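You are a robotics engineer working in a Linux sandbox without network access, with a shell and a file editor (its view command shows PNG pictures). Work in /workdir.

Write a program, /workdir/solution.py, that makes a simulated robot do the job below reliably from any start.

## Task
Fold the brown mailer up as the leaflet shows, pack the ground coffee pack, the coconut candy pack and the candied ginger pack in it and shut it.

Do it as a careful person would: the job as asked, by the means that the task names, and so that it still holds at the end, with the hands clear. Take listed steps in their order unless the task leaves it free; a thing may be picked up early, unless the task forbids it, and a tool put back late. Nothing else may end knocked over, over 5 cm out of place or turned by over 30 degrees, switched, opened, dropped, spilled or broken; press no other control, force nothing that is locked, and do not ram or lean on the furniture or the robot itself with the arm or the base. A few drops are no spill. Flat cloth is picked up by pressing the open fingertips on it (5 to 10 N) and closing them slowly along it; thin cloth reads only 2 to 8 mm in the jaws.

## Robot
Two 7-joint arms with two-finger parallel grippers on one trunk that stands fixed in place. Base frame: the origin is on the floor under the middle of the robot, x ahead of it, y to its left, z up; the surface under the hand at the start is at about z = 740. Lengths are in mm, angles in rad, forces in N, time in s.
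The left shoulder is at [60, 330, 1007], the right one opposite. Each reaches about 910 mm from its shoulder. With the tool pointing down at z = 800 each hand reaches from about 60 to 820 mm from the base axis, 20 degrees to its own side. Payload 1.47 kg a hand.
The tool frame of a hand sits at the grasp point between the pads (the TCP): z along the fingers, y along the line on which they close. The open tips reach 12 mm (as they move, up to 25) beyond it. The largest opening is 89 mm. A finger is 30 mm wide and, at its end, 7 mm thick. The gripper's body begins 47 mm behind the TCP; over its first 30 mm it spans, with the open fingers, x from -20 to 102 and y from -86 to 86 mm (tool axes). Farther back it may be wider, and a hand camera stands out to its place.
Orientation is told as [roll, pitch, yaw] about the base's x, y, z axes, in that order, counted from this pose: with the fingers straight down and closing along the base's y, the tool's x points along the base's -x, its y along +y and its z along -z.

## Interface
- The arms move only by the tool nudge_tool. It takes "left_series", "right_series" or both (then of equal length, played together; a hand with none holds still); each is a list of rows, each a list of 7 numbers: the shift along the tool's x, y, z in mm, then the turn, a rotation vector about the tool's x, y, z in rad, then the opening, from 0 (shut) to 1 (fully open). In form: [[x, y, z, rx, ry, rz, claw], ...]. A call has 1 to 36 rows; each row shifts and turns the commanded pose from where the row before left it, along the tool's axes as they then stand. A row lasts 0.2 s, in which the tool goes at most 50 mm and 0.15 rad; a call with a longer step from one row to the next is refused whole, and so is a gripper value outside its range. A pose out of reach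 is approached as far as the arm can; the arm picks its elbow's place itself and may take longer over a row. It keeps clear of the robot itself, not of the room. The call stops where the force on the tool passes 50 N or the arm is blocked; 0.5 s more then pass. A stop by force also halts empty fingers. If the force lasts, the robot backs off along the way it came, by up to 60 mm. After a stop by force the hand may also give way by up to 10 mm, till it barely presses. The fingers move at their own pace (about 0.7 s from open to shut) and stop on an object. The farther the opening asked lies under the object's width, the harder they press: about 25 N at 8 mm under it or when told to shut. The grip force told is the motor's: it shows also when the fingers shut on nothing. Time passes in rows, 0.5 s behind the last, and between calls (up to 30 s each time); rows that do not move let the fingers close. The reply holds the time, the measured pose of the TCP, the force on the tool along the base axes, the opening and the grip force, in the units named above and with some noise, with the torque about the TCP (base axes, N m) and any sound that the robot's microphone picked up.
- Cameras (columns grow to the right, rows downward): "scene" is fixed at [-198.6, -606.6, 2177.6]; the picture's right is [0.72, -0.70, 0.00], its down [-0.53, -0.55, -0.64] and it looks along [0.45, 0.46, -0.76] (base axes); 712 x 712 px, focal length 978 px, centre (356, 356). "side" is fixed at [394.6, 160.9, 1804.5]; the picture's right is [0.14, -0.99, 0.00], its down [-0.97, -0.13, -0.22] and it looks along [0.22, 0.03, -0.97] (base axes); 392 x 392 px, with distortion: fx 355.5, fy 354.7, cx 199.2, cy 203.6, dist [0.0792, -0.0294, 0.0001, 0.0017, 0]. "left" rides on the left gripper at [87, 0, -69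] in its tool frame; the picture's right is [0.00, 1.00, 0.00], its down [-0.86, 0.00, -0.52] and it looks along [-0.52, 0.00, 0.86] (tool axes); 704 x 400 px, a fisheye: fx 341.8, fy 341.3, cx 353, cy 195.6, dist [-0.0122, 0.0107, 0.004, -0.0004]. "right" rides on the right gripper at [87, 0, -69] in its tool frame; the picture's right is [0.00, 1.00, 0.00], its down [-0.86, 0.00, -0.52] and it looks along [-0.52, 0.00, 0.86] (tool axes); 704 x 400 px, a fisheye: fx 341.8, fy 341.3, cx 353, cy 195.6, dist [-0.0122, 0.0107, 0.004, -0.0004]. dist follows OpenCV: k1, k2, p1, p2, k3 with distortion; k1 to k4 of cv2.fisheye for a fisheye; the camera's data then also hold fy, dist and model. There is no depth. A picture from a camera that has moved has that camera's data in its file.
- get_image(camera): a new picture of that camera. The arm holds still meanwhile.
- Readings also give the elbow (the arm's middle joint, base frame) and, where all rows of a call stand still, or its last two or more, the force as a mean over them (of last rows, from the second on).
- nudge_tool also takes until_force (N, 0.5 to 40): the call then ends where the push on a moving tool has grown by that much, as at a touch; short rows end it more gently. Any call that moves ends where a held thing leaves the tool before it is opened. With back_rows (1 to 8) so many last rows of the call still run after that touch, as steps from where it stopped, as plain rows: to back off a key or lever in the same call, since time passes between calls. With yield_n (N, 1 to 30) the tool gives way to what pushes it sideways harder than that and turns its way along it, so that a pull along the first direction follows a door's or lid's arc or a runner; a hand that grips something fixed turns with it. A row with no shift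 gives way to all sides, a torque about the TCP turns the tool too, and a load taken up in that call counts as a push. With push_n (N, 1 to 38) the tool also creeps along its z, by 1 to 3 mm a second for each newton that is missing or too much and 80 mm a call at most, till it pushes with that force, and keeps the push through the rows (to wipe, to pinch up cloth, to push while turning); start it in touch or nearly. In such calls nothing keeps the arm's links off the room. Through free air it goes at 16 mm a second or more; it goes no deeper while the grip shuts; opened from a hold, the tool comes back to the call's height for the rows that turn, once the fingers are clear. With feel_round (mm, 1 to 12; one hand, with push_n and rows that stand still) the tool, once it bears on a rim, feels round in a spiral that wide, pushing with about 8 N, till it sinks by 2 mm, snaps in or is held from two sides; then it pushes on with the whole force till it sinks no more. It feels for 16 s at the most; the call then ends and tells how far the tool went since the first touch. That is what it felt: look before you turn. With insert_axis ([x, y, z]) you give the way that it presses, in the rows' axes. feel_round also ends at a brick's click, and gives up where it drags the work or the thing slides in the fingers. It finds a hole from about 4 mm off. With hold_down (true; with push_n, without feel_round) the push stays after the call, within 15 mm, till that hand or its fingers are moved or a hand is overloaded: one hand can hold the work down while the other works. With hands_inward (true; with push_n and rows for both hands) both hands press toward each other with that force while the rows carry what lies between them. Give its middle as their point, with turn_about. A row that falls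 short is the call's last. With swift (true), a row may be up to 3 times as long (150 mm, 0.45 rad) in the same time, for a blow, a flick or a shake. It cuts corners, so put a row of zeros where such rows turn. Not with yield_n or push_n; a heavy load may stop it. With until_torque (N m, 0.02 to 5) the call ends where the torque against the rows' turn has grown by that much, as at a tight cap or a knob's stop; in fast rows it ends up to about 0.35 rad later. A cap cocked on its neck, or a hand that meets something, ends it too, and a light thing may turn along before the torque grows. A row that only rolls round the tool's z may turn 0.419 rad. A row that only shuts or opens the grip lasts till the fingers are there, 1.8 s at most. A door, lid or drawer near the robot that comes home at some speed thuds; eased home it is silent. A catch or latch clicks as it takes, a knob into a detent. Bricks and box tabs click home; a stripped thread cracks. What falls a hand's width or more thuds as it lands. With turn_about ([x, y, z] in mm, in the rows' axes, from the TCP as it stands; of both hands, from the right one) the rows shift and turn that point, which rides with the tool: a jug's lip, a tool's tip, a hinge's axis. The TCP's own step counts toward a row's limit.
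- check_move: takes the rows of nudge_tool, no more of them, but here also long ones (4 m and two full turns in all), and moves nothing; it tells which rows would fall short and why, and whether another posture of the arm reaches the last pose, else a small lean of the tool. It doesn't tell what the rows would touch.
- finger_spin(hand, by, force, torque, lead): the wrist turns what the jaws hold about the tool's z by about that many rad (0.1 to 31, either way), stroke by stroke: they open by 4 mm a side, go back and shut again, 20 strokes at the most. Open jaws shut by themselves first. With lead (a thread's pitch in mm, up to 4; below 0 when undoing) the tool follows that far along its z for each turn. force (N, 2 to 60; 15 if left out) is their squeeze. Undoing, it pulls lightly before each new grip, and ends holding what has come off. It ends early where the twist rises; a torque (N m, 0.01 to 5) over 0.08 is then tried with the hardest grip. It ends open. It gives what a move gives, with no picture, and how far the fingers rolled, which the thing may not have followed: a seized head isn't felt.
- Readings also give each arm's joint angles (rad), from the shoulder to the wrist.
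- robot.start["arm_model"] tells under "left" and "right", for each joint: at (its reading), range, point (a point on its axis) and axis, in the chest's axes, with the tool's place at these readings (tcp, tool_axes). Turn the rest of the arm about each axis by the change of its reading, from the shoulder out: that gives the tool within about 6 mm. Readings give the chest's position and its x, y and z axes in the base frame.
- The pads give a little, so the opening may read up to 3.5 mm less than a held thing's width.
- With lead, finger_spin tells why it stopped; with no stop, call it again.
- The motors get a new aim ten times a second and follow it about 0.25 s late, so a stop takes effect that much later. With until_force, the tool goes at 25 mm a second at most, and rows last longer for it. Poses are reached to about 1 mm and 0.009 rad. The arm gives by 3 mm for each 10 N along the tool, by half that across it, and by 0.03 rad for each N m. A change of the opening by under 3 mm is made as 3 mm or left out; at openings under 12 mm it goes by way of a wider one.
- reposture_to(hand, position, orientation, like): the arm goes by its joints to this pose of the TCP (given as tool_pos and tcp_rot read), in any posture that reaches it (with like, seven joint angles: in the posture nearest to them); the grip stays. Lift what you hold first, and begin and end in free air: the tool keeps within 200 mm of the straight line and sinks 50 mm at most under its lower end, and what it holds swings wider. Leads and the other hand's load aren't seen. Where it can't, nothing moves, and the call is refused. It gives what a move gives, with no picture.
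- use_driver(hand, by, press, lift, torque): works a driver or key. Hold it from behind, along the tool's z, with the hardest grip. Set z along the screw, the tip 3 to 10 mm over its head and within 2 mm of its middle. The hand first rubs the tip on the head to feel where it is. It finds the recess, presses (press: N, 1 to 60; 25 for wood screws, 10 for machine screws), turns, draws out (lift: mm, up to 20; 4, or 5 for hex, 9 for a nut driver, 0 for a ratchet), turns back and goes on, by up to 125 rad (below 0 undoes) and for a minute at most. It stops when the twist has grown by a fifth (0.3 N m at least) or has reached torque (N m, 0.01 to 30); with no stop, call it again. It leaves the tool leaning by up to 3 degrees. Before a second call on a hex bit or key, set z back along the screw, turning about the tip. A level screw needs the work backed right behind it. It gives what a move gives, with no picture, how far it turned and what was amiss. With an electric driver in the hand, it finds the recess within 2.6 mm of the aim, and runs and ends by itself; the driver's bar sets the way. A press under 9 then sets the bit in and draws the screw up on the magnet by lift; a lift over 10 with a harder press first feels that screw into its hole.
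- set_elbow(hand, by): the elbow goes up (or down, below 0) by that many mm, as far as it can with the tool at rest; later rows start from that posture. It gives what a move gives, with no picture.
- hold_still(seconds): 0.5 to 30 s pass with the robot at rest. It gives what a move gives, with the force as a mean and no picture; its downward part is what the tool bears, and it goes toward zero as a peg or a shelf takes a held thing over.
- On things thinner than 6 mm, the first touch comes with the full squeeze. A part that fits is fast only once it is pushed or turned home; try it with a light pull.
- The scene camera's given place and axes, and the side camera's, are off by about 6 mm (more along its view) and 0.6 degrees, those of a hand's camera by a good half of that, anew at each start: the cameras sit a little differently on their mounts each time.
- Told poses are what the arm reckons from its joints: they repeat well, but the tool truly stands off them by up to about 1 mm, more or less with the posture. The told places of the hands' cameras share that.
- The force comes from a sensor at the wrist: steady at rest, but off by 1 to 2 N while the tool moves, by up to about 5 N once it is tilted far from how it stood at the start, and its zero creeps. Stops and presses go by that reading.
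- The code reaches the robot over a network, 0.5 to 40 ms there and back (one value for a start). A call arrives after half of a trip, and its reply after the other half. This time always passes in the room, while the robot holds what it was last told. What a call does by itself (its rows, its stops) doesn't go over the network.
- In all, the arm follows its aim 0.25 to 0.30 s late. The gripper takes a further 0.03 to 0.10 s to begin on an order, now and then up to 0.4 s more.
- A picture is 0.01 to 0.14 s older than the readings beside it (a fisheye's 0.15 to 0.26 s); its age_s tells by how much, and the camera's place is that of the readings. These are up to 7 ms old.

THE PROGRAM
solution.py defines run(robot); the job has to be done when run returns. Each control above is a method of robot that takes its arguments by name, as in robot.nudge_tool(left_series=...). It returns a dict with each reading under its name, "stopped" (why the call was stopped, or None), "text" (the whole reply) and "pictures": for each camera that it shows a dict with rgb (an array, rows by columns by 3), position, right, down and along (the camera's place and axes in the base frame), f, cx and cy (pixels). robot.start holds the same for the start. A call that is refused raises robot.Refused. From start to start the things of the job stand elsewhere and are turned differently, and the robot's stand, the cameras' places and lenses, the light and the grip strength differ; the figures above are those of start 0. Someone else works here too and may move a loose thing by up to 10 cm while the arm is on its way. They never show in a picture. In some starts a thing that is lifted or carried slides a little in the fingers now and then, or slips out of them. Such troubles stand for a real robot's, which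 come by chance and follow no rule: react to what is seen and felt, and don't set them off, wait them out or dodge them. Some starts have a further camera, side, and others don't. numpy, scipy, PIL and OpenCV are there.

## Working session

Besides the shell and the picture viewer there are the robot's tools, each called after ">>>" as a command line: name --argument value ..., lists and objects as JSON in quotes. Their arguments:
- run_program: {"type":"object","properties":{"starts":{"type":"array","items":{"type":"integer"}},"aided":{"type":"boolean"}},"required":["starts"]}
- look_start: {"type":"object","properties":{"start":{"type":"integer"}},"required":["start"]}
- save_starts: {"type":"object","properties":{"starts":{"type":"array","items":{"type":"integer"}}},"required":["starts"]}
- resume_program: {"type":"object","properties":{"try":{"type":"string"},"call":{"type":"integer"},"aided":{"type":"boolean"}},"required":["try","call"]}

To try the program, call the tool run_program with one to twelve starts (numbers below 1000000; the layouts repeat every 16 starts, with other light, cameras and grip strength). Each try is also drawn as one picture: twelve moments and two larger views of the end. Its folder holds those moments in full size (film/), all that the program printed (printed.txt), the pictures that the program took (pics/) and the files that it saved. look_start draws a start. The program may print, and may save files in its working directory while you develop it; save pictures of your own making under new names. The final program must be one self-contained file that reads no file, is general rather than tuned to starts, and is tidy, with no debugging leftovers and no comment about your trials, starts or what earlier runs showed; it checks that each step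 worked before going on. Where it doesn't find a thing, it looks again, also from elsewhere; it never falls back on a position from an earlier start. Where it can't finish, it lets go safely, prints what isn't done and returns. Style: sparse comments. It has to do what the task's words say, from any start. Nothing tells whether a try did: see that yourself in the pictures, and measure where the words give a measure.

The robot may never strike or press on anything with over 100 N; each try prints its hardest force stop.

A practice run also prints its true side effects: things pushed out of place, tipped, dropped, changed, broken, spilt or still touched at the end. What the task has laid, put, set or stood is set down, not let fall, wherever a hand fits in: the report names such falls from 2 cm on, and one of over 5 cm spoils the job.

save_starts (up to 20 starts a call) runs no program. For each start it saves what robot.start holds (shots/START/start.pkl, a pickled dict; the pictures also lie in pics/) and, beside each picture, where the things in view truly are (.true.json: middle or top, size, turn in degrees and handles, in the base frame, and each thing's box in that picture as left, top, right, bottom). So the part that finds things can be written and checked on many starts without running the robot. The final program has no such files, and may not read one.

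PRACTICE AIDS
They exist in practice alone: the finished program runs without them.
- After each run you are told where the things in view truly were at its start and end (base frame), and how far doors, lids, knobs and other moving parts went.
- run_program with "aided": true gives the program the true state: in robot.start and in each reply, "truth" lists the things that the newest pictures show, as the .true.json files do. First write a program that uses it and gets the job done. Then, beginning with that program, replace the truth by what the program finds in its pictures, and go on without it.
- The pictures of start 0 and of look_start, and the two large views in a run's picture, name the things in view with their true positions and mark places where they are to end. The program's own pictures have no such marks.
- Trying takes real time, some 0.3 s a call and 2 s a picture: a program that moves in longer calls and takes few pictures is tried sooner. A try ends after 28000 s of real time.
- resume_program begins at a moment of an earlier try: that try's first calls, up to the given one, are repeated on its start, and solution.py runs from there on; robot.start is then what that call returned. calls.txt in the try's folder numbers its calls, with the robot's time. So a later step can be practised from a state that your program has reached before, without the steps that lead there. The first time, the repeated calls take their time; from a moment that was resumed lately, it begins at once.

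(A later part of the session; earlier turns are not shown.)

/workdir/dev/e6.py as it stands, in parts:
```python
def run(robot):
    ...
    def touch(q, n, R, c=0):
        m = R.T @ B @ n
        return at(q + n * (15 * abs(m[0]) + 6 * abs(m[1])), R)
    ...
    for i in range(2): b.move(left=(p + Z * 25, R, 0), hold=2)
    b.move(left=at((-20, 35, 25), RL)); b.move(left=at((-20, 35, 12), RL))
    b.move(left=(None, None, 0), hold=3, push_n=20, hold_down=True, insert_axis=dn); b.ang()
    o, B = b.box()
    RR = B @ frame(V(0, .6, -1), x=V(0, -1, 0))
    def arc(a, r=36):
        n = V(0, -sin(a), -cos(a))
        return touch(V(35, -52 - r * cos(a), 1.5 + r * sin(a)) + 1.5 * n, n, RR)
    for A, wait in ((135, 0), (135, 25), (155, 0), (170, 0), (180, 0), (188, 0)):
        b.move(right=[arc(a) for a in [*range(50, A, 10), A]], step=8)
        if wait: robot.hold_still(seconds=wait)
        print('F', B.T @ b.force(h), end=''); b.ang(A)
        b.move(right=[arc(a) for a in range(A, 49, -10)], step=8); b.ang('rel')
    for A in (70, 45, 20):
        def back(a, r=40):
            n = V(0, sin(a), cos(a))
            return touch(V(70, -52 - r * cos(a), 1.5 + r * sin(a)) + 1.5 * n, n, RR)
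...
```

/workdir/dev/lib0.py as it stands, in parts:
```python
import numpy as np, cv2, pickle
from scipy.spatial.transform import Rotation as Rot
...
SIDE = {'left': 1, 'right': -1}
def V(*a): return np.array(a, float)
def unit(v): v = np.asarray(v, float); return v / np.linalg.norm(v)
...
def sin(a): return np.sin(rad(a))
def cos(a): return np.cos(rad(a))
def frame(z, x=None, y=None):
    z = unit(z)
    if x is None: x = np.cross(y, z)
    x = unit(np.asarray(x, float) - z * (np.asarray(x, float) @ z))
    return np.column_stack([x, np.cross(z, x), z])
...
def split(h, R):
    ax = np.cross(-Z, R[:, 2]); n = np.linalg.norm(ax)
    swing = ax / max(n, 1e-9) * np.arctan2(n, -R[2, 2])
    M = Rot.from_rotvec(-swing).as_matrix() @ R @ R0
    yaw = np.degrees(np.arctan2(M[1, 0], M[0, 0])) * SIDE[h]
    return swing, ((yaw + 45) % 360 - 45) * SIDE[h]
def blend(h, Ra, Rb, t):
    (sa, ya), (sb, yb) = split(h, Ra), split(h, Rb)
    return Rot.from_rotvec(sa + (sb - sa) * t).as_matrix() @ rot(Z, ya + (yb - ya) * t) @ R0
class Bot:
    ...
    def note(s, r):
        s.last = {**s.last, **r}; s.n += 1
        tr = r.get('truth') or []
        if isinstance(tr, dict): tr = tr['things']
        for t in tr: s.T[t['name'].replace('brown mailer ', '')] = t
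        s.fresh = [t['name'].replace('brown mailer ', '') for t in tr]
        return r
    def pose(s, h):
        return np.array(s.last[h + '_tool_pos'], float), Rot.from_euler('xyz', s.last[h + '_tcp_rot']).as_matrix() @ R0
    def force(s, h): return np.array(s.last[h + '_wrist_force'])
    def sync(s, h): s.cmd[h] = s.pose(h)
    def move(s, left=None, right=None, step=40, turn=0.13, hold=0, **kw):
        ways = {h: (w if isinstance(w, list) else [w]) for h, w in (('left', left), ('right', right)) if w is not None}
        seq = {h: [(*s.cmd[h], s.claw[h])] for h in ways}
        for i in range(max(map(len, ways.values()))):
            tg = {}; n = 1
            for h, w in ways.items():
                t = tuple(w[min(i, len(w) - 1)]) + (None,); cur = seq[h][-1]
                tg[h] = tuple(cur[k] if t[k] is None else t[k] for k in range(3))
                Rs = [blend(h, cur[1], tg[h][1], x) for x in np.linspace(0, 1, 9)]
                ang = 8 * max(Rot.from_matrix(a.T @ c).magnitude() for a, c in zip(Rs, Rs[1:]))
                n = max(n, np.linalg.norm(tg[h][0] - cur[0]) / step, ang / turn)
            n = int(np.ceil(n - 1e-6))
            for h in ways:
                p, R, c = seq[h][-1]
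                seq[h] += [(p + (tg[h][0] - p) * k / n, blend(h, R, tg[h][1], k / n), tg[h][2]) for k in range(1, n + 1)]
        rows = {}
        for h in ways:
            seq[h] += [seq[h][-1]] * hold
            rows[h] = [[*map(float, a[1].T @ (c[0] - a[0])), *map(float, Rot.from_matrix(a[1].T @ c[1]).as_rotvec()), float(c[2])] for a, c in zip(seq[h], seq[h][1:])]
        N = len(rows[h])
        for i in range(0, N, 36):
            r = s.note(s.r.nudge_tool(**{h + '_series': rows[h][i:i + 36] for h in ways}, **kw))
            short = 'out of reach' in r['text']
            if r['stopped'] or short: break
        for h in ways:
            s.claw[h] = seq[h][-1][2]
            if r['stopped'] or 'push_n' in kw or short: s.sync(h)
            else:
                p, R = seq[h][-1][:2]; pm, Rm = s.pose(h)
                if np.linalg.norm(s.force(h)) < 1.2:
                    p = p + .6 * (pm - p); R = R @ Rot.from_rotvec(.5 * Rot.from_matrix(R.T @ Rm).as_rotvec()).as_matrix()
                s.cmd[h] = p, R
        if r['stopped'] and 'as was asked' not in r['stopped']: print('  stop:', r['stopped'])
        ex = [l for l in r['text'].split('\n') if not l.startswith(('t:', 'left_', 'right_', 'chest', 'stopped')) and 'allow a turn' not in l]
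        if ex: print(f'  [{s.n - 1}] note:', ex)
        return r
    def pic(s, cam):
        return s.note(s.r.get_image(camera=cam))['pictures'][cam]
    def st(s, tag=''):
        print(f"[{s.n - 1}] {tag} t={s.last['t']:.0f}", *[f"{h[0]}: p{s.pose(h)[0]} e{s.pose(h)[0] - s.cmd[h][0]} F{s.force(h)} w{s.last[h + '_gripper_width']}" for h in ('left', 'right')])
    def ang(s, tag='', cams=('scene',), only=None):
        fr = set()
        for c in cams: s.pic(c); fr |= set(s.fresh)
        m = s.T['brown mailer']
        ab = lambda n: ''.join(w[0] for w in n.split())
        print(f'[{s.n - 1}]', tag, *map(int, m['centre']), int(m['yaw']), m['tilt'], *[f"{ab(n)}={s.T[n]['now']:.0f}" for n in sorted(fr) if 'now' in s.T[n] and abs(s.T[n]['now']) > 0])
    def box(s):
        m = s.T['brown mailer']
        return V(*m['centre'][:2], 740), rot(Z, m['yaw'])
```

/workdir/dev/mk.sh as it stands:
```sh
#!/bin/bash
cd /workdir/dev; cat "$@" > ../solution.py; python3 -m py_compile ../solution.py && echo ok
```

```bash
cd /workdir; sed -n '33,44p' runs/013_start7/calls.txt | tr '\n' ';'; python3 - <<'E'
s=open('dev/e6.py').read()
a=s.index("    for A, wait in"); 
s=s[:a]+'''    for A, wait in ((100, 0), (100, 30), (100, 60), (138, 0), (138, 10), (138, 20), (138, 30), (138, 60), (138, 120)):
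        b.move(right=[arc(a) for a in [*range(50, A, 10), A]], step=8)
        while wait: robot.hold_still(seconds=min(wait, 30)); wait -= min(wait, 30)
        b.pic('scene'); print('t', b.last['t'], 'F', B.T @ b.force(h), b.T['front wall']['now'], end=' ')
        b.move(right=[arc(a) for a in range(A, 39, -10)], step=8); b.pic('scene'); print('rel', b.T['front wall']['now'])
    for i in range(2):
        robot.hold_still(seconds=30); b.ang('later')
'''
open('dev/e6.py','w').write(s)
E
dev/mk.sh lib0.py e6.py
```

```text
33 44.1 s nudge_tool;34 44.1 s get_image;35 44.1 s get_image;36 45.3 s nudge_tool;37 46.4 s nudge_tool;38 47.4 s nudge_tool;39 48.3 s nudge_tool;40 49.7 s nudge_tool;41 49.7 s get_image;42 53.9 s nudge_tool;43 53.9 s get_image;44 57.3 s nudge_tool;ok
```

>>> resume_program --try "012_start7" --call 30 --aided true

```text
start 7: the program ran to its end; ended at 497 s after 59 calls; force stops 0; side effects: sh box is still touched; picture: runs/014_start7/film.png
truly, at the start (base frame, mm): brown mailer middle [572.0, 72.0, 741.0], turned -87.0 degrees; ground coffee pack middle [580.0, 370.0, 751.0], turned 35.0 degrees; brown mailer inside top [576.0, 72.0, 743.0], turned -87.0 degrees; coconut candy pack middle [694.0, -144.0, 751.0], turned -159.0 degrees; candied ginger pack middle [524.0, -211.0, 751.0], turned 161.0 degrees; brown mailer left inner wall middle [564.0, 261.0, 741.0], turned to 0.0 degrees (shut 90.0, open 0.0); brown mailer left wall top middle [565.0, 232.0, 741.0], turned to -0.0 degrees (shut 90.0, open 0.0); brown mailer left back ear middle [644.0, 198.0, 741.0], turned to 0.0 degrees (shut 90.0, open 0.0); brown mailer left outer wall middle [567.0, 202.0, 741.0], turned to -0.0 degrees (shut 90.0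, open 0.0); brown mailer left lid wing middle [722.0, 190.0, 741.0], turned to 0.0 degrees (shut 90.0, open 0.0); brown mailer left front ear middle [490.0, 191.0, 741.0], turned to -0.0 degrees (shut 90.0, open 0.0); brown mailer back wall middle [650.0, 76.0, 741.0], turned to -0.0 degrees (shut 90.0, open 0.0); brown mailer lid middle [727.0, 79.0, 741.0], turned to -0.0 degrees (shut 90.0, open 0.0); brown mailer front wall middle [495.0, 69.0, 741.0], turned to 0.0 degrees (shut 90.0, open 0.0); brown mailer right front ear middle [501.0, -53.0, 741.0], turned to -0.0 degrees (shut 90.0, open 0.0); brown mailer tuck flap middle [799.0, 82.0, 741.0], turned to -0.0 degrees (shut 90.0, open 0.0)
truly, at the end (base frame, mm): brown mailer middle [524.0, 70.0, 741.0], turned -82.0 degrees; ground coffee pack middle [580.0, 370.0, 751.0], turned 35.0 degrees; brown mailer inside top [528.0, 70.0, 743.0], turned -82.0 degrees; coconut candy pack middle [694.0, -144.0, 751.0], turned -159.0 degrees; candied ginger pack middle [524.0, -211.0, 751.0], turned 161.0 degrees; brown mailer back wall middle [601.0, 81.0, 742.0], turned to 0.1 degrees (shut 90.0, open 0.0); brown mailer front wall middle [467.0, 62.0, 767.0], turned to 77.2 degrees (shut 90.0, open 0.0); brown mailer right front ear middle [484.0, -59.0, 766.0], turned to -0.0 degrees (shut 90.0, open 0.0); brown mailer left back ear middle [582.0, 202.0, 742.0], turned to 0.0 degrees (shut 90.0, open 0.0); brown mailer left outer wall middle [505.0, 199.0, 742.0], turned to 0.3 degrees (shut 90.0, open 0.0); brown mailer lid middle [677.0, 92.0, 742.0], turned to -0.1 degrees (shut 90.0, open 0.0); brown mailer left front ear middle [450.0, 183.0, 766.0], turned to -0.0 degrees (shut 90.0, open 0.0); brown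 mailer left wall top middle [501.0, 228.0, 742.0], turned to -0.0 degrees (shut 90.0, open 0.0); brown mailer right back ear middle [617.0, -40.0, 742.0], turned to 0.0 degrees (shut 90.0, open 0.0); brown mailer left lid wing middle [662.0, 202.0, 742.0], turned to 0.0 degrees (shut 90.0, open 0.0); brown mailer right outer wall middle [542.0, -59.0, 742.0], turned to 0.3 degrees (shut 90.0, open 0.0)
truly, parts that move: brown mailer left inner wall turns from 90 (shut) to 0 (open) degrees: 0 at the start, 0 to 0 on the way, -0 at the end; brown mailer left wall top turns from 90 (shut) to 0 (open) degrees: -0 at the start, -0 to -0 on the way, -0 at the end; brown mailer left back ear turns from 90 (shut) to 0 (open) degrees: 0 at the start, 0 to 0 on the way, 0 at the end; brown mailer left outer wall turns from 90 (shut) to 0 (open) degrees: -0 at the start, -0 to 1 on the way, 0.3 at the end; brown mailer left lid wing turns from 90 (shut) to 0 (open) degrees: 0 at the start, 0 to 0 on the way, 0 at the end; brown mailer left front ear turns from 90 (shut) to 0 (open) degrees: -0 at the start, -0 to -0 on the way, -0 at the end; brown mailer back wall turns from 90 (shut) to 0 (open) degrees: -0 at the start, -0 to 5.1 on the way, 0.1 at the end; brown mailer lid turns from 90 (shut) to 0 (open) degrees: -0 at the start, -0.1 to -0 on the way, -0.1 at the end
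  stop: stopped in row 2 (left hand): the held thing left the tool; the commanded pose is now the measured one
[7]  517 73 741 -85 0 fw=38 low=0 row=0
t 46.7 F [ 2.5 -5.3 -1. ] 84.2 rel 43.2
t 50.9 F [ 1.2 -4.5 -0.8] 86.0 rel 49.7
t 85.5 F [ 0.2 -3.8 -1.4] 85.8 rel 49.9
t 152.2 F [ 0.9 -4.   0.3] 128.9 rel 65.4
t 159.2 F [ 0.4 -3.2  0.9] 128.9 rel 76.3
t 176.7 F [-0.8 -2.4  1.3] 129.1 rel 76.6
t 204.2 F [-0.9 -2.3  1.4] 128.6 rel 76.6
t 241.7 F [-0.5 -1.9  1.7] 130.1 rel 77.2
t 309.7 F [-0.4 -1.7  2.2] 129.1 rel 77.2
[44] later 524 70 741 -82 0 bw=0 fw=77 low=0 l=-0 row=0
[45] later 524 70 741 -82 0 bw=0 fw=77 low=0 l=-0 row=0
```

```bash
cd /workdir
python3 - <<'E'
s=open('dev/lib0.py').read()
a=s.index("    def move(s,"); c=s.index("    def pic(s, cam)")
s=s[:a]+'''    def move(s, left=None, right=None, step=40, turn=0.13, hold=0, **kw):
        ways = {h: (w if isinstance(w, list) else [w]) for h, w in (('left', left), ('right', right)) if w is not None}
        for h in SIDE:
            if s.touch[h] and 'push_n' not in kw: ways.setdefault(h, [(None, None, None)])
        seq = {h: [(*s.cmd[h], s.claw[h])] for h in ways}
        for i in range(max(map(len, ways.values()))):
            tg = {}; n = 1
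            for h, w in ways.items():
                t = tuple(w[min(i, len(w) - 1)]) + (None,); cur = seq[h][-1]
                tg[h] = tuple(cur[k] if t[k] is None else t[k] for k in range(3))
                Rs = [blend(h, cur[1], tg[h][1], x) for x in np.linspace(0, 1, 5)]
                ang = 4 * max(Rot.from_matrix(a.T @ c).magnitude() for a, c in zip(Rs, Rs[1:]))
                n = max(n, np.linalg.norm(tg[h][0] - cur[0]) / step, ang / turn)
            n = int(np.ceil(n - 1e-6))
            for h in ways:
                p, R, c = seq[h][-1]
                seq[h] += [(p + (tg[h][0] - p) * k / n, blend(h, R, tg[h][1], k / n), tg[h][2]) for k in range(1, n + 1)]
        for h in ways: seq[h] = seq[h][1:] + [seq[h][-1]] * hold
        i = 0; N = len(seq[h]); tries = 0
        while i < N:
            rows = {}
            for h in ways:
                q = [s.cmd[h]] + seq[h][i:i + 36]
                rows[h + '_series'] = [[*map(float, a[1].T @ (c[0] - a[0])), *map(float, Rot.from_matrix(a[1].T @ c[1]).as_rotvec()), float(c[2])] for a, c in zip(q, q[1:])]
            r = s.note(s.r.nudge_tool(**rows, **kw))
            ex = [l for l in r['text'].split('\\n') if not l.startswith(('t:', 'left_', 'right_', 'chest', 'stopped')) and 'allow a turn' not in l]
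            if ex: print(f'  [{s.n - 1}] note:', ex)
            short = 'out of reach' in r['text']
            if r['stopped'] or short:
                row = i + int(re.search(r'row (\\d+)', r['stopped'] or ex[0]).group(1)) - 1
                for h in ways: s.guess(h); s.claw[h] = seq[h][row][2]
                if r['stopped'] and 'as was asked' not in r['stopped']: print(f'  [{s.n - 1}] stop:', r['stopped'][:90])
                if r['stopped'] and 'held thing' in r['stopped'] and tries < 3:
                    tries += 1; i = max(row - 1, 0)
                    continue
                return r
            i = min(i + 36, N)
            for h in ways:
                s.cmd[h] = seq[h][i - 1][:2]; s.claw[h] = seq[h][i - 1][2]
        for h in ways:
            if 'push_n' in kw: s.guess(h)
            elif np.linalg.norm(s.force(h)) < 1.0:
                p, R = s.cmd[h]; pm, Rm = s.pose(h)
                s.cmd[h] = p + .6 * (pm - p), R @ Rot.from_rotvec(.5 * Rot.from_matrix(R.T @ Rm).as_rotvec()).as_matrix()
        return r
    def guess(s, h):
        p, R = s.pose(h); F = s.force(h)
        s.cmd[h] = (p - F * V(.15, .15, .3) * (np.linalg.norm(F) > 2), R)
'''+s[c:]
s=s.replace("import numpy as np, cv2, pickle","import numpy as np, cv2, pickle, re")
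open('dev/lib0.py','w').write(s)
E
cat > dev/e7.py <<'E'
def run(robot):
    b = Bot(robot)
    o, B = b.box()
    def at(q, R, pt=V(0, 0, 24.3), c=0): return (o + B @ V(*q) - R @ pt, R, c)
    def rs(tag): print(f'[{b.n-1}]', tag, 'R', B.T @ (b.pose('right')[0] + b.pose('right')[1] @ e - o), 'F', B.T @ b.force('right'), 'L', B.T @ (b.pose('left')[0] - o), 'FL', B.T @ b.force('left'))
    RL = B @ frame(V(.3, 0, -1), x=V(0, -1, 0))
    RR = B @ frame(V(0, 0, -1), x=V(0, -1, 0))
    e = V(0, 6, 24.3)
    b.move(left=at((30, 20, 50), RL), right=at((222, 29, 50), RR, e), hold=1)
    b.move(left=at((30, 20, 9), RL), right=at((222, 29, 5), RR, e)); rs('near')
    rad_ = unit((b.cmd['left'][0] - V(60, 330, 0)) * V(1, 1, 0))
    p = at((30, 20, 4.8), RL)[0]
    b.move(left=[(p, RL, 0), (p - Z * 7 - rad_ * 2.0, RL, 0)], step=4); b.touch['left'] = True; rs('hold')
    b.move(right=at((222, 29, .4), RR, e)); rs('down')
    b.move(right=at((205, 29, .4), RR, e), step=1.5, until_force=3); rs('edge'); b.ang()
    u0 = (B.T @ (b.pose('right')[0] + RR @ e - o))[0]
    r = u0 - 103 - 1.5
    arc = lambda a, r=r: at((103 + r * cos(a), 29, .4 + r * sin(a)), RR, e)
    b.move(right=arc(0)); rs('pressed')
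    b.move(right=[arc(a) for a in (1, 2, 4, 6)]); rs('6'); b.ang()
    b.move(right=[arc(a) for a in range(8, 19, 2)]); rs('18'); b.ang()
    b.move(right=[arc(a) for a in range(20, 31, 2)]); rs('30'); b.ang()
    b.move(right=[at((222, 29, 55), RR, e)]); rs('rel'); b.ang()
E
dev/mk.sh lib0.py e7.py
```

```text
ok
```

>>> run_program --starts '[7]' --aided true

```text
start 7: the program ran to its end; ended at 14 s after 15 calls; force stops 0; side effects: sh box is still touched; picture: runs/015_start7/film.png
truly, at the start (base frame, mm): brown mailer middle [572.0, 72.0, 741.0], turned -87.0 degrees; ground coffee pack middle [580.0, 370.0, 751.0], turned 35.0 degrees; brown mailer inside top [576.0, 72.0, 743.0], turned -87.0 degrees; coconut candy pack middle [694.0, -144.0, 751.0], turned -159.0 degrees; candied ginger pack middle [524.0, -211.0, 751.0], turned 161.0 degrees; brown mailer left inner wall middle [564.0, 261.0, 741.0], turned to 0.0 degrees (shut 90.0, open 0.0); brown mailer left wall top middle [565.0, 232.0, 741.0], turned to -0.0 degrees (shut 90.0, open 0.0); brown mailer left back ear middle [644.0, 198.0, 741.0], turned to 0.0 degrees (shut 90.0, open 0.0); brown mailer left outer wall middle [567.0, 202.0, 741.0], turned to -0.0 degrees (shut 90.0, open 0.0); brown mailer left lid wing middle [722.0, 190.0, 741.0], turned to 0.0 degrees (shut 90.0, open 0.0); brown mailer left front ear middle [490.0, 191.0, 741.0], turned to -0.0 degrees (shut 90.0, open 0.0); brown mailer back wall middle [650.0, 76.0, 741.0], turned to -0.0 degrees (shut 90.0, open 0.0); brown mailer lid middle [727.0, 79.0, 741.0], turned to -0.0 degrees (shut 90.0, open 0.0); brown mailer front wall middle [495.0, 69.0, 741.0], turned to 0.0 degrees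 (shut 90.0, open 0.0); brown mailer right front ear middle [501.0, -53.0, 741.0], turned to -0.0 degrees (shut 90.0, open 0.0); brown mailer tuck flap middle [799.0, 82.0, 741.0], turned to -0.0 degrees (shut 90.0, open 0.0)
truly, at the end (base frame, mm): brown mailer middle [572.0, 72.0, 741.0], turned -88.0 degrees; ground coffee pack middle [580.0, 370.0, 751.0], turned 35.0 degrees; brown mailer inside top [576.0, 72.0, 743.0], turned -88.0 degrees; coconut candy pack middle [694.0, -144.0, 751.0], turned -159.0 degrees; candied ginger pack middle [524.0, -211.0, 751.0], turned 161.0 degrees; brown mailer back wall middle [650.0, 75.0, 742.0], turned to 0.0 degrees (shut 90.0, open 0.0); brown mailer right inner wall middle [580.0, -117.0, 742.0], turned to -0.0 degrees (shut 90.0, open 0.0); brown mailer front wall middle [495.0, 69.0, 742.0], turned to 0.0 degrees (shut 90.0, open 0.0); brown mailer right wall top middle [579.0, -88.0, 742.0], turned to -0.0 degrees (shut 90.0, open 0.0); brown mailer right outer wall middle [578.0, -58.0, 742.0], turned to 0.0 degrees (shut 90.0, open 0.0); brown mailer right back ear middle [654.0, -47.0, 742.0], turned to 0.0 degrees (shut 90.0, open 0.0); brown mailer lid middle [727.0, 78.0, 741.0], turned to -0.0 degrees (shut 90.0, open 0.0); brown mailer right front ear middle [501.0, -53.0, 742.0], turned to 0.0 degrees (shut 90.0, open 0.0); brown mailer left outer wall middle [567.0, 202.0, 742.0], turned to 0.0 degrees (shut 90.0, open 0.0); brown mailer left back ear middle [644.0, 197.0, 742.0], turned to 0.0 degrees (shut 90.0, open 0.0); brown mailer right lid wing middle [732.0, -33.0, 742.0], turned to 0.0 degrees (shut 90.0, open 0.0)
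truly, parts that move: brown mailer left inner wall turns from 90 (shut) to 0 (open) degrees: 0 at the start, 0 to 0 on the way, 0 at the end; brown mailer left wall top turns from 90 (shut) to 0 (open) degrees: -0 at the start, -0 to -0 on the way, -0 at the end; brown mailer left back ear turns from 90 (shut) to 0 (open) degrees: 0 at the start, 0 to 0 on the way, 0 at the end; brown mailer left outer wall turns from 90 (shut) to 0 (open) degrees: -0 at the start, -0 to -0 on the way, 0 at the end; brown mailer left lid wing turns from 90 (shut) to 0 (open) degrees: 0 at the start, 0 to 0 on the way, 0 at the end; brown mailer left front ear turns from 90 (shut) to 0 (open) degrees: -0 at the start, -0 to -0 on the way, -0 at the end; brown mailer back wall turns from 90 (shut) to 0 (open) degrees: -0 at the start, -0 to -0 on the way, 0 at the end; brown mailer lid turns from 90 (shut) to 0 (open) degrees: -0 at the start, -0 to -0 on the way, -0 at the end
[2] near R [221.8  29.1   4.9] F [-0.1 -0.1 -0.3] L [22.8 20.1 32. ] FL [-0.4 -0.3  0.1]
[3] hold R [221.6  29.    5.2] F [-0.2  0.  -0.1] L [22.9 20.3 25.9] FL [-0.6 -0.1  6.7]
[4] down R [220.7  28.9   0.7] F [-0.4  0.1 -0.2] L [22.9 20.3 25.9] FL [-0.8 -0.5  7.2]
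[5] edge R [213.1  29.9   2.7] F [-0.4  0.7  2. ] L [23.1 20.3 26.7] FL [-0.2 -0.3  1.5]
[6]  572 72 742 -87 0
[7] pressed R [213.1  29.9   2.3] F [0.3 0.5 5.8] L [23.1 20.3 26.7] FL [-0.1 -0.3  1.5]
[8] 6 R [212.1  28.2  10.1] F [0.  0.3 0.1] L [23.  20.1 26.7] FL [-0.4 -0.7  1.8]
[9]  572 72 741 -88 0
[10] 18 R [206.4  29.2  33.4] F [-0.1  0.  -0.1] L [23.  20.2 26.7] FL [-0.2 -0.7  1.8]
[11]  572 72 741 -88 0
[12] 30 R [197.5  29.3  54.9] F [ 0.   0.1 -0.2] L [23.1 20.2 26.7] FL [-0.4 -0.6  2. ]
[13]  572 72 741 -88 0
[14] rel R [222.3  28.6  54.8] F [ 0.1  0.2 -0.1] L [23.  20.2 26.7] FL [-0.  -0.2  1.9]
[15]  572 72 741 -88 0
```

```bash
cd /workdir; ls; ls dev runs; cat dev/lib0.py
```

```text
__pycache__
dev
pics
runs
shots
solution.py
start0
dev:
cam.py
e1.py
e2.py
e3.py
e4.py
e5.py
e6.py
e7.py
grip.py
lib0.py
mk.sh
mont.py

runs:
002_start7
003_start7
004_start7
005_start7
006_start7
007_start7
008_start7
009_start7
010_start7
011_start7
012_start7
013_start7
014_start7
015_start7
import numpy as np, cv2, pickle, re
from scipy.spatial.transform import Rotation as Rot
np.set_printoptions(precision=1, suppress=True, linewidth=200)
R0 = np.diag([-1., 1., -1.])
X, Y, Z = np.eye(3)
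rad = np.radians
SIDE = {'left': 1, 'right': -1}
def V(*a): return np.array(a, float)
def unit(v): v = np.asarray(v, float); return v / np.linalg.norm(v)
def rot(axis, deg): return Rot.from_rotvec(unit(axis) * rad(deg)).as_matrix()
def sin(a): return np.sin(rad(a))
def cos(a): return np.cos(rad(a))
def frame(z, x=None, y=None):
    z = unit(z)
    if x is None: x = np.cross(y, z)
    x = unit(np.asarray(x, float) - z * (np.asarray(x, float) @ z))
    return np.column_stack([x, np.cross(z, x), z])
def reach(claw): return np.sqrt(55 ** 2 - (44.45 * claw - 9) ** 2) - 29.95
def split(h, R):
    ax = np.cross(-Z, R[:, 2]); n = np.linalg.norm(ax)
    swing = ax / max(n, 1e-9) * np.arctan2(n, -R[2, 2])
    M = Rot.from_rotvec(-swing).as_matrix() @ R @ R0
    yaw = np.degrees(np.arctan2(M[1, 0], M[0, 0])) * SIDE[h]
    return swing, ((yaw + 45) % 360 - 45) * SIDE[h]
def blend(h, Ra, Rb, t):
    (sa, ya), (sb, yb) = split(h, Ra), split(h, Rb)
    return Rot.from_rotvec(sa + (sb - sa) * t).as_matrix() @ rot(Z, ya + (yb - ya) * t) @ R0
class Bot:
    def __init__(s, robot):
        s.r = robot; s.last = robot.start; s.T = {}; s.n = 0
        s.cmd = {}; s.claw = {}; s.touch = {'left': False, 'right': False}
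        s.note(robot.start)
        for h in SIDE:
            s.sync(h); s.claw[h] = float(np.clip(s.last[h + '_gripper_width'] / 88.8, 0, 1))
    def note(s, r):
        s.last = {**s.last, **r}; s.n += 1
        tr = r.get('truth') or []
        if isinstance(tr, dict): tr = tr['things']
        for t in tr: s.T[t['name'].replace('brown mailer ', '')] = t
        s.fresh = [t['name'].replace('brown mailer ', '') for t in tr]
        return r
    def pose(s, h):
        return np.array(s.last[h + '_tool_pos'], float), Rot.from_euler('xyz', s.last[h + '_tcp_rot']).as_matrix() @ R0
    def force(s, h): return np.array(s.last[h + '_wrist_force'])
    def sync(s, h): s.cmd[h] = s.pose(h)
    def move(s, left=None, right=None, step=40, turn=0.13, hold=0, **kw):
        ways = {h: (w if isinstance(w, list) else [w]) for h, w in (('left', left), ('right', right)) if w is not None}
        for h in SIDE:
            if s.touch[h] and 'push_n' not in kw: ways.setdefault(h, [(None, None, None)])
        seq = {h: [(*s.cmd[h], s.claw[h])] for h in ways}
        for i in range(max(map(len, ways.values()))):
            tg = {}; n = 1
            for h, w in ways.items():
                t = tuple(w[min(i, len(w) - 1)]) + (None,); cur = seq[h][-1]
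                tg[h] = tuple(cur[k] if t[k] is None else t[k] for k in range(3))
                Rs = [blend(h, cur[1], tg[h][1], x) for x in np.linspace(0, 1, 5)]
                ang = 4 * max(Rot.from_matrix(a.T @ c).magnitude() for a, c in zip(Rs, Rs[1:]))
                n = max(n, np.linalg.norm(tg[h][0] - cur[0]) / step, ang / turn)
            n = int(np.ceil(n - 1e-6))
            for h in ways:
                p, R, c = seq[h][-1]
                seq[h] += [(p + (tg[h][0] - p) * k / n, blend(h, R, tg[h][1], k / n), tg[h][2]) for k in range(1, n + 1)]
        for h in ways: seq[h] = seq[h][1:] + [seq[h][-1]] * hold
        i = 0; N = len(seq[h]); tries = 0
        while i < N:
            rows = {}
            for h in ways:
                q = [s.cmd[h]] + seq[h][i:i + 36]
                rows[h + '_series'] = [[*map(float, a[1].T @ (c[0] - a[0])), *map(float, Rot.from_matrix(a[1].T @ c[1]).as_rotvec()), float(c[2])] for a, c in zip(q, q[1:])]
            r = s.note(s.r.nudge_tool(**rows, **kw))
            ex = [l for l in r['text'].split('\n') if not l.startswith(('t:', 'left_', 'right_', 'chest', 'stopped')) and 'allow a turn' not in l]
            if ex: print(f'  [{s.n - 1}] note:', ex)
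            short = 'out of reach' in r['text']
            if r['stopped'] or short:
                row = i + int(re.search(r'row (\d+)', r['stopped'] or ex[0]).group(1)) - 1
                for h in ways: s.guess(h); s.claw[h] = seq[h][row][2]
                if r['stopped'] and 'as was asked' not in r['stopped']: print(f'  [{s.n - 1}] stop:', r['stopped'][:90])
                if r['stopped'] and 'held thing' in r['stopped'] and tries < 3:
                    tries += 1; i = max(row - 1, 0)
                    continue
                return r
            i = min(i + 36, N)
            for h in ways:
                s.cmd[h] = seq[h][i - 1][:2]; s.claw[h] = seq[h][i - 1][2]
        for h in ways:
            if 'push_n' in kw: s.guess(h)
            elif np.linalg.norm(s.force(h)) < 1.0:
                p, R = s.cmd[h]; pm, Rm = s.pose(h)
                s.cmd[h] = p + .6 * (pm - p), R @ Rot.from_rotvec(.5 * Rot.from_matrix(R.T @ Rm).as_rotvec()).as_matrix()
        return r
    def guess(s, h):
        p, R = s.pose(h); F = s.force(h)
        s.cmd[h] = (p - F * V(.15, .15, .3) * (np.linalg.norm(F) > 2), R)
    def pic(s, cam):
        return s.note(s.r.get_image(camera=cam))['pictures'][cam]
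    def st(s, tag=''):
        print(f"[{s.n - 1}] {tag} t={s.last['t']:.0f}", *[f"{h[0]}: p{s.pose(h)[0]} e{s.pose(h)[0] - s.cmd[h][0]} F{s.force(h)} w{s.last[h + '_gripper_width']}" for h in ('left', 'right')])
    def ang(s, tag='', cams=('scene',), only=None):
        fr = set()
        for c in cams: s.pic(c); fr |= set(s.fresh)
        m = s.T['brown mailer']
        ab = lambda n: ''.join(w[0] for w in n.split())
        print(f'[{s.n - 1}]', tag, *map(int, m['centre']), int(m['yaw']), m['tilt'], *[f"{ab(n)}={s.T[n]['now']:.0f}" for n in sorted(fr) if 'now' in s.T[n] and abs(s.T[n]['now']) > 0])
    def box(s):
        m = s.T['brown mailer']
        return V(*m['centre'][:2], 740), rot(Z, m['yaw'])
```

```bash
cd /workdir; cat dev/e6.py; echo ------; cat dev/e7.py; echo -----; cat dev/cam.py; cat dev/mk.sh dev/mont.py
```

```text
def run(robot):
    b = Bot(robot); b.pic('scene')
    o, B = b.box(); h = 'right'
    def at(q, R, pt=V(0, 0, 24.3), c=0): return (o + B @ V(*q) - R @ pt, R, c)
    def touch(q, n, R, c=0):
        m = R.T @ B @ n
        return at(q + n * (15 * abs(m[0]) + 6 * abs(m[1])), R)
    RL = B @ frame(V(.15, -.35, -1), x=V(0, 1, 0)); dn = list(map(float, RL.T @ -Z)); eL = V(0, 0, 12)
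    p, R = b.cmd['left']
    for i in range(2): b.move(left=(p + Z * 25, R, 0), hold=2)
    b.move(left=at((-20, 35, 25), RL)); b.move(left=at((-20, 35, 12), RL))
    b.move(left=(None, None, 0), hold=3, push_n=20, hold_down=True, insert_axis=dn); b.ang()
    o, B = b.box()
    RR = B @ frame(V(0, .6, -1), x=V(0, -1, 0))
    def arc(a, r=36):
        n = V(0, -sin(a), -cos(a))
        return touch(V(35, -52 - r * cos(a), 1.5 + r * sin(a)) + 1.5 * n, n, RR)
    for A, wait in ((100, 0), (100, 30), (100, 60), (138, 0), (138, 10), (138, 20), (138, 30), (138, 60), (138, 120)):
        b.move(right=[arc(a) for a in [*range(50, A, 10), A]], step=8)
        while wait: robot.hold_still(seconds=min(wait, 30)); wait -= min(wait, 30)
        b.pic('scene'); print('t', b.last['t'], 'F', B.T @ b.force(h), b.T['front wall']['now'], end=' ')
        b.move(right=[arc(a) for a in range(A, 39, -10)], step=8); b.pic('scene'); print('rel', b.T['front wall']['now'])
    for i in range(2):
        robot.hold_still(seconds=30); b.ang('later')
------
def run(robot):
    b = Bot(robot)
    o, B = b.box()
    def at(q, R, pt=V(0, 0, 24.3), c=0): return (o + B @ V(*q) - R @ pt, R, c)
    def rs(tag): print(f'[{b.n-1}]', tag, 'R', B.T @ (b.pose('right')[0] + b.pose('right')[1] @ e - o), 'F', B.T @ b.force('right'), 'L', B.T @ (b.pose('left')[0] - o), 'FL', B.T @ b.force('left'))
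    RL = B @ frame(V(.3, 0, -1), x=V(0, -1, 0))
    RR = B @ frame(V(0, 0, -1), x=V(0, -1, 0))
    e = V(0, 6, 24.3)
    b.move(left=at((30, 20, 50), RL), right=at((222, 29, 50), RR, e), hold=1)
    b.move(left=at((30, 20, 9), RL), right=at((222, 29, 5), RR, e)); rs('near')
    rad_ = unit((b.cmd['left'][0] - V(60, 330, 0)) * V(1, 1, 0))
    p = at((30, 20, 4.8), RL)[0]
    b.move(left=[(p, RL, 0), (p - Z * 7 - rad_ * 2.0, RL, 0)], step=4); b.touch['left'] = True; rs('hold')
    b.move(right=at((222, 29, .4), RR, e)); rs('down')
    b.move(right=at((205, 29, .4), RR, e), step=1.5, until_force=3); rs('edge'); b.ang()
    u0 = (B.T @ (b.pose('right')[0] + RR @ e - o))[0]
    r = u0 - 103 - 1.5
    arc = lambda a, r=r: at((103 + r * cos(a), 29, .4 + r * sin(a)), RR, e)
    b.move(right=arc(0)); rs('pressed')
    b.move(right=[arc(a) for a in (1, 2, 4, 6)]); rs('6'); b.ang()
    b.move(right=[arc(a) for a in range(8, 19, 2)]); rs('18'); b.ang()
    b.move(right=[arc(a) for a in range(20, 31, 2)]); rs('30'); b.ang()
    b.move(right=[at((222, 29, 55), RR, e)]); rs('rel'); b.ang()
-----
import numpy as np, cv2, json, glob, pickle
def project(c, P):
    P=np.asarray(P,float); d=P-np.asarray(c['position'])
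    x=d@np.asarray(c['right']); y=d@np.asarray(c['down']); z=d@np.asarray(c['along'])
    f=c['f']; fy=c.get('fy',f); m=c.get('model')
    if m=='fisheye':
        r=np.hypot(x,y)+1e-12; th=np.arctan2(r,z); k=c['dist']
        t=th*(1+k[0]*th**2+k[1]*th**4+k[2]*th**6+k[3]*th**8)
        u=x/r*t; v=y/r*t
    else:
        u=x/z; v=y/z
        if m:
            k1,k2,p1,p2,k3=c['dist']; r2=u*u+v*v; s=1+k1*r2+k2*r2**2+k3*r2**3
            u,v=u*s+2*p1*u*v+p2*(r2+2*u*u), v*s+p1*(r2+2*v*v)+2*p2*u*v
    return np.stack([u*f+c['cx'],v*fy+c['cy']],-1)
def warp(c,o,ex,ey,w,h,res=1.0):
    X,Y=np.meshgrid(np.arange(w)*res,np.arange(h)*res)
    P=np.asarray(o)+X[...,None]*np.asarray(ex)+Y[...,None]*np.asarray(ey)
    uv=project(c,P).astype(np.float32)
    return cv2.remap(c['rgb'],uv[...,0],uv[...,1],cv2.INTER_CUBIC)
def truth(s):
    T={}
    for f in glob.glob(f'/workdir/shots/{s}/pics/*.true.json'):
        for t in json.load(open(f))['things']: T[t['name']]=t
    return T
def start(s): return pickle.load(open(f'/workdir/shots/{s}/start.pkl','rb'))
#!/bin/bash
cd /workdir/dev; cat "$@" > ../solution.py; python3 -m py_compile ../solution.py && echo ok
import sys
from PIL import Image
out=sys.argv[1]; cols=int(sys.argv[2]); sc=float(sys.argv[3]); ims=[Image.open(f).convert('RGB') for f in sys.argv[4:]]
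ims=[i.resize((int(i.width*sc),int(i.height*sc)),Image.LANCZOS) for i in ims]
w=max(i.width for i in ims);h=max(i.height for i in ims)
W=Image.new('RGB',(w*cols,h*((len(ims)+cols-1)//cols)))
for k,i in enumerate(ims): W.paste(i,((k%cols)*w,(k//cols)*h))
W.save(out)
```

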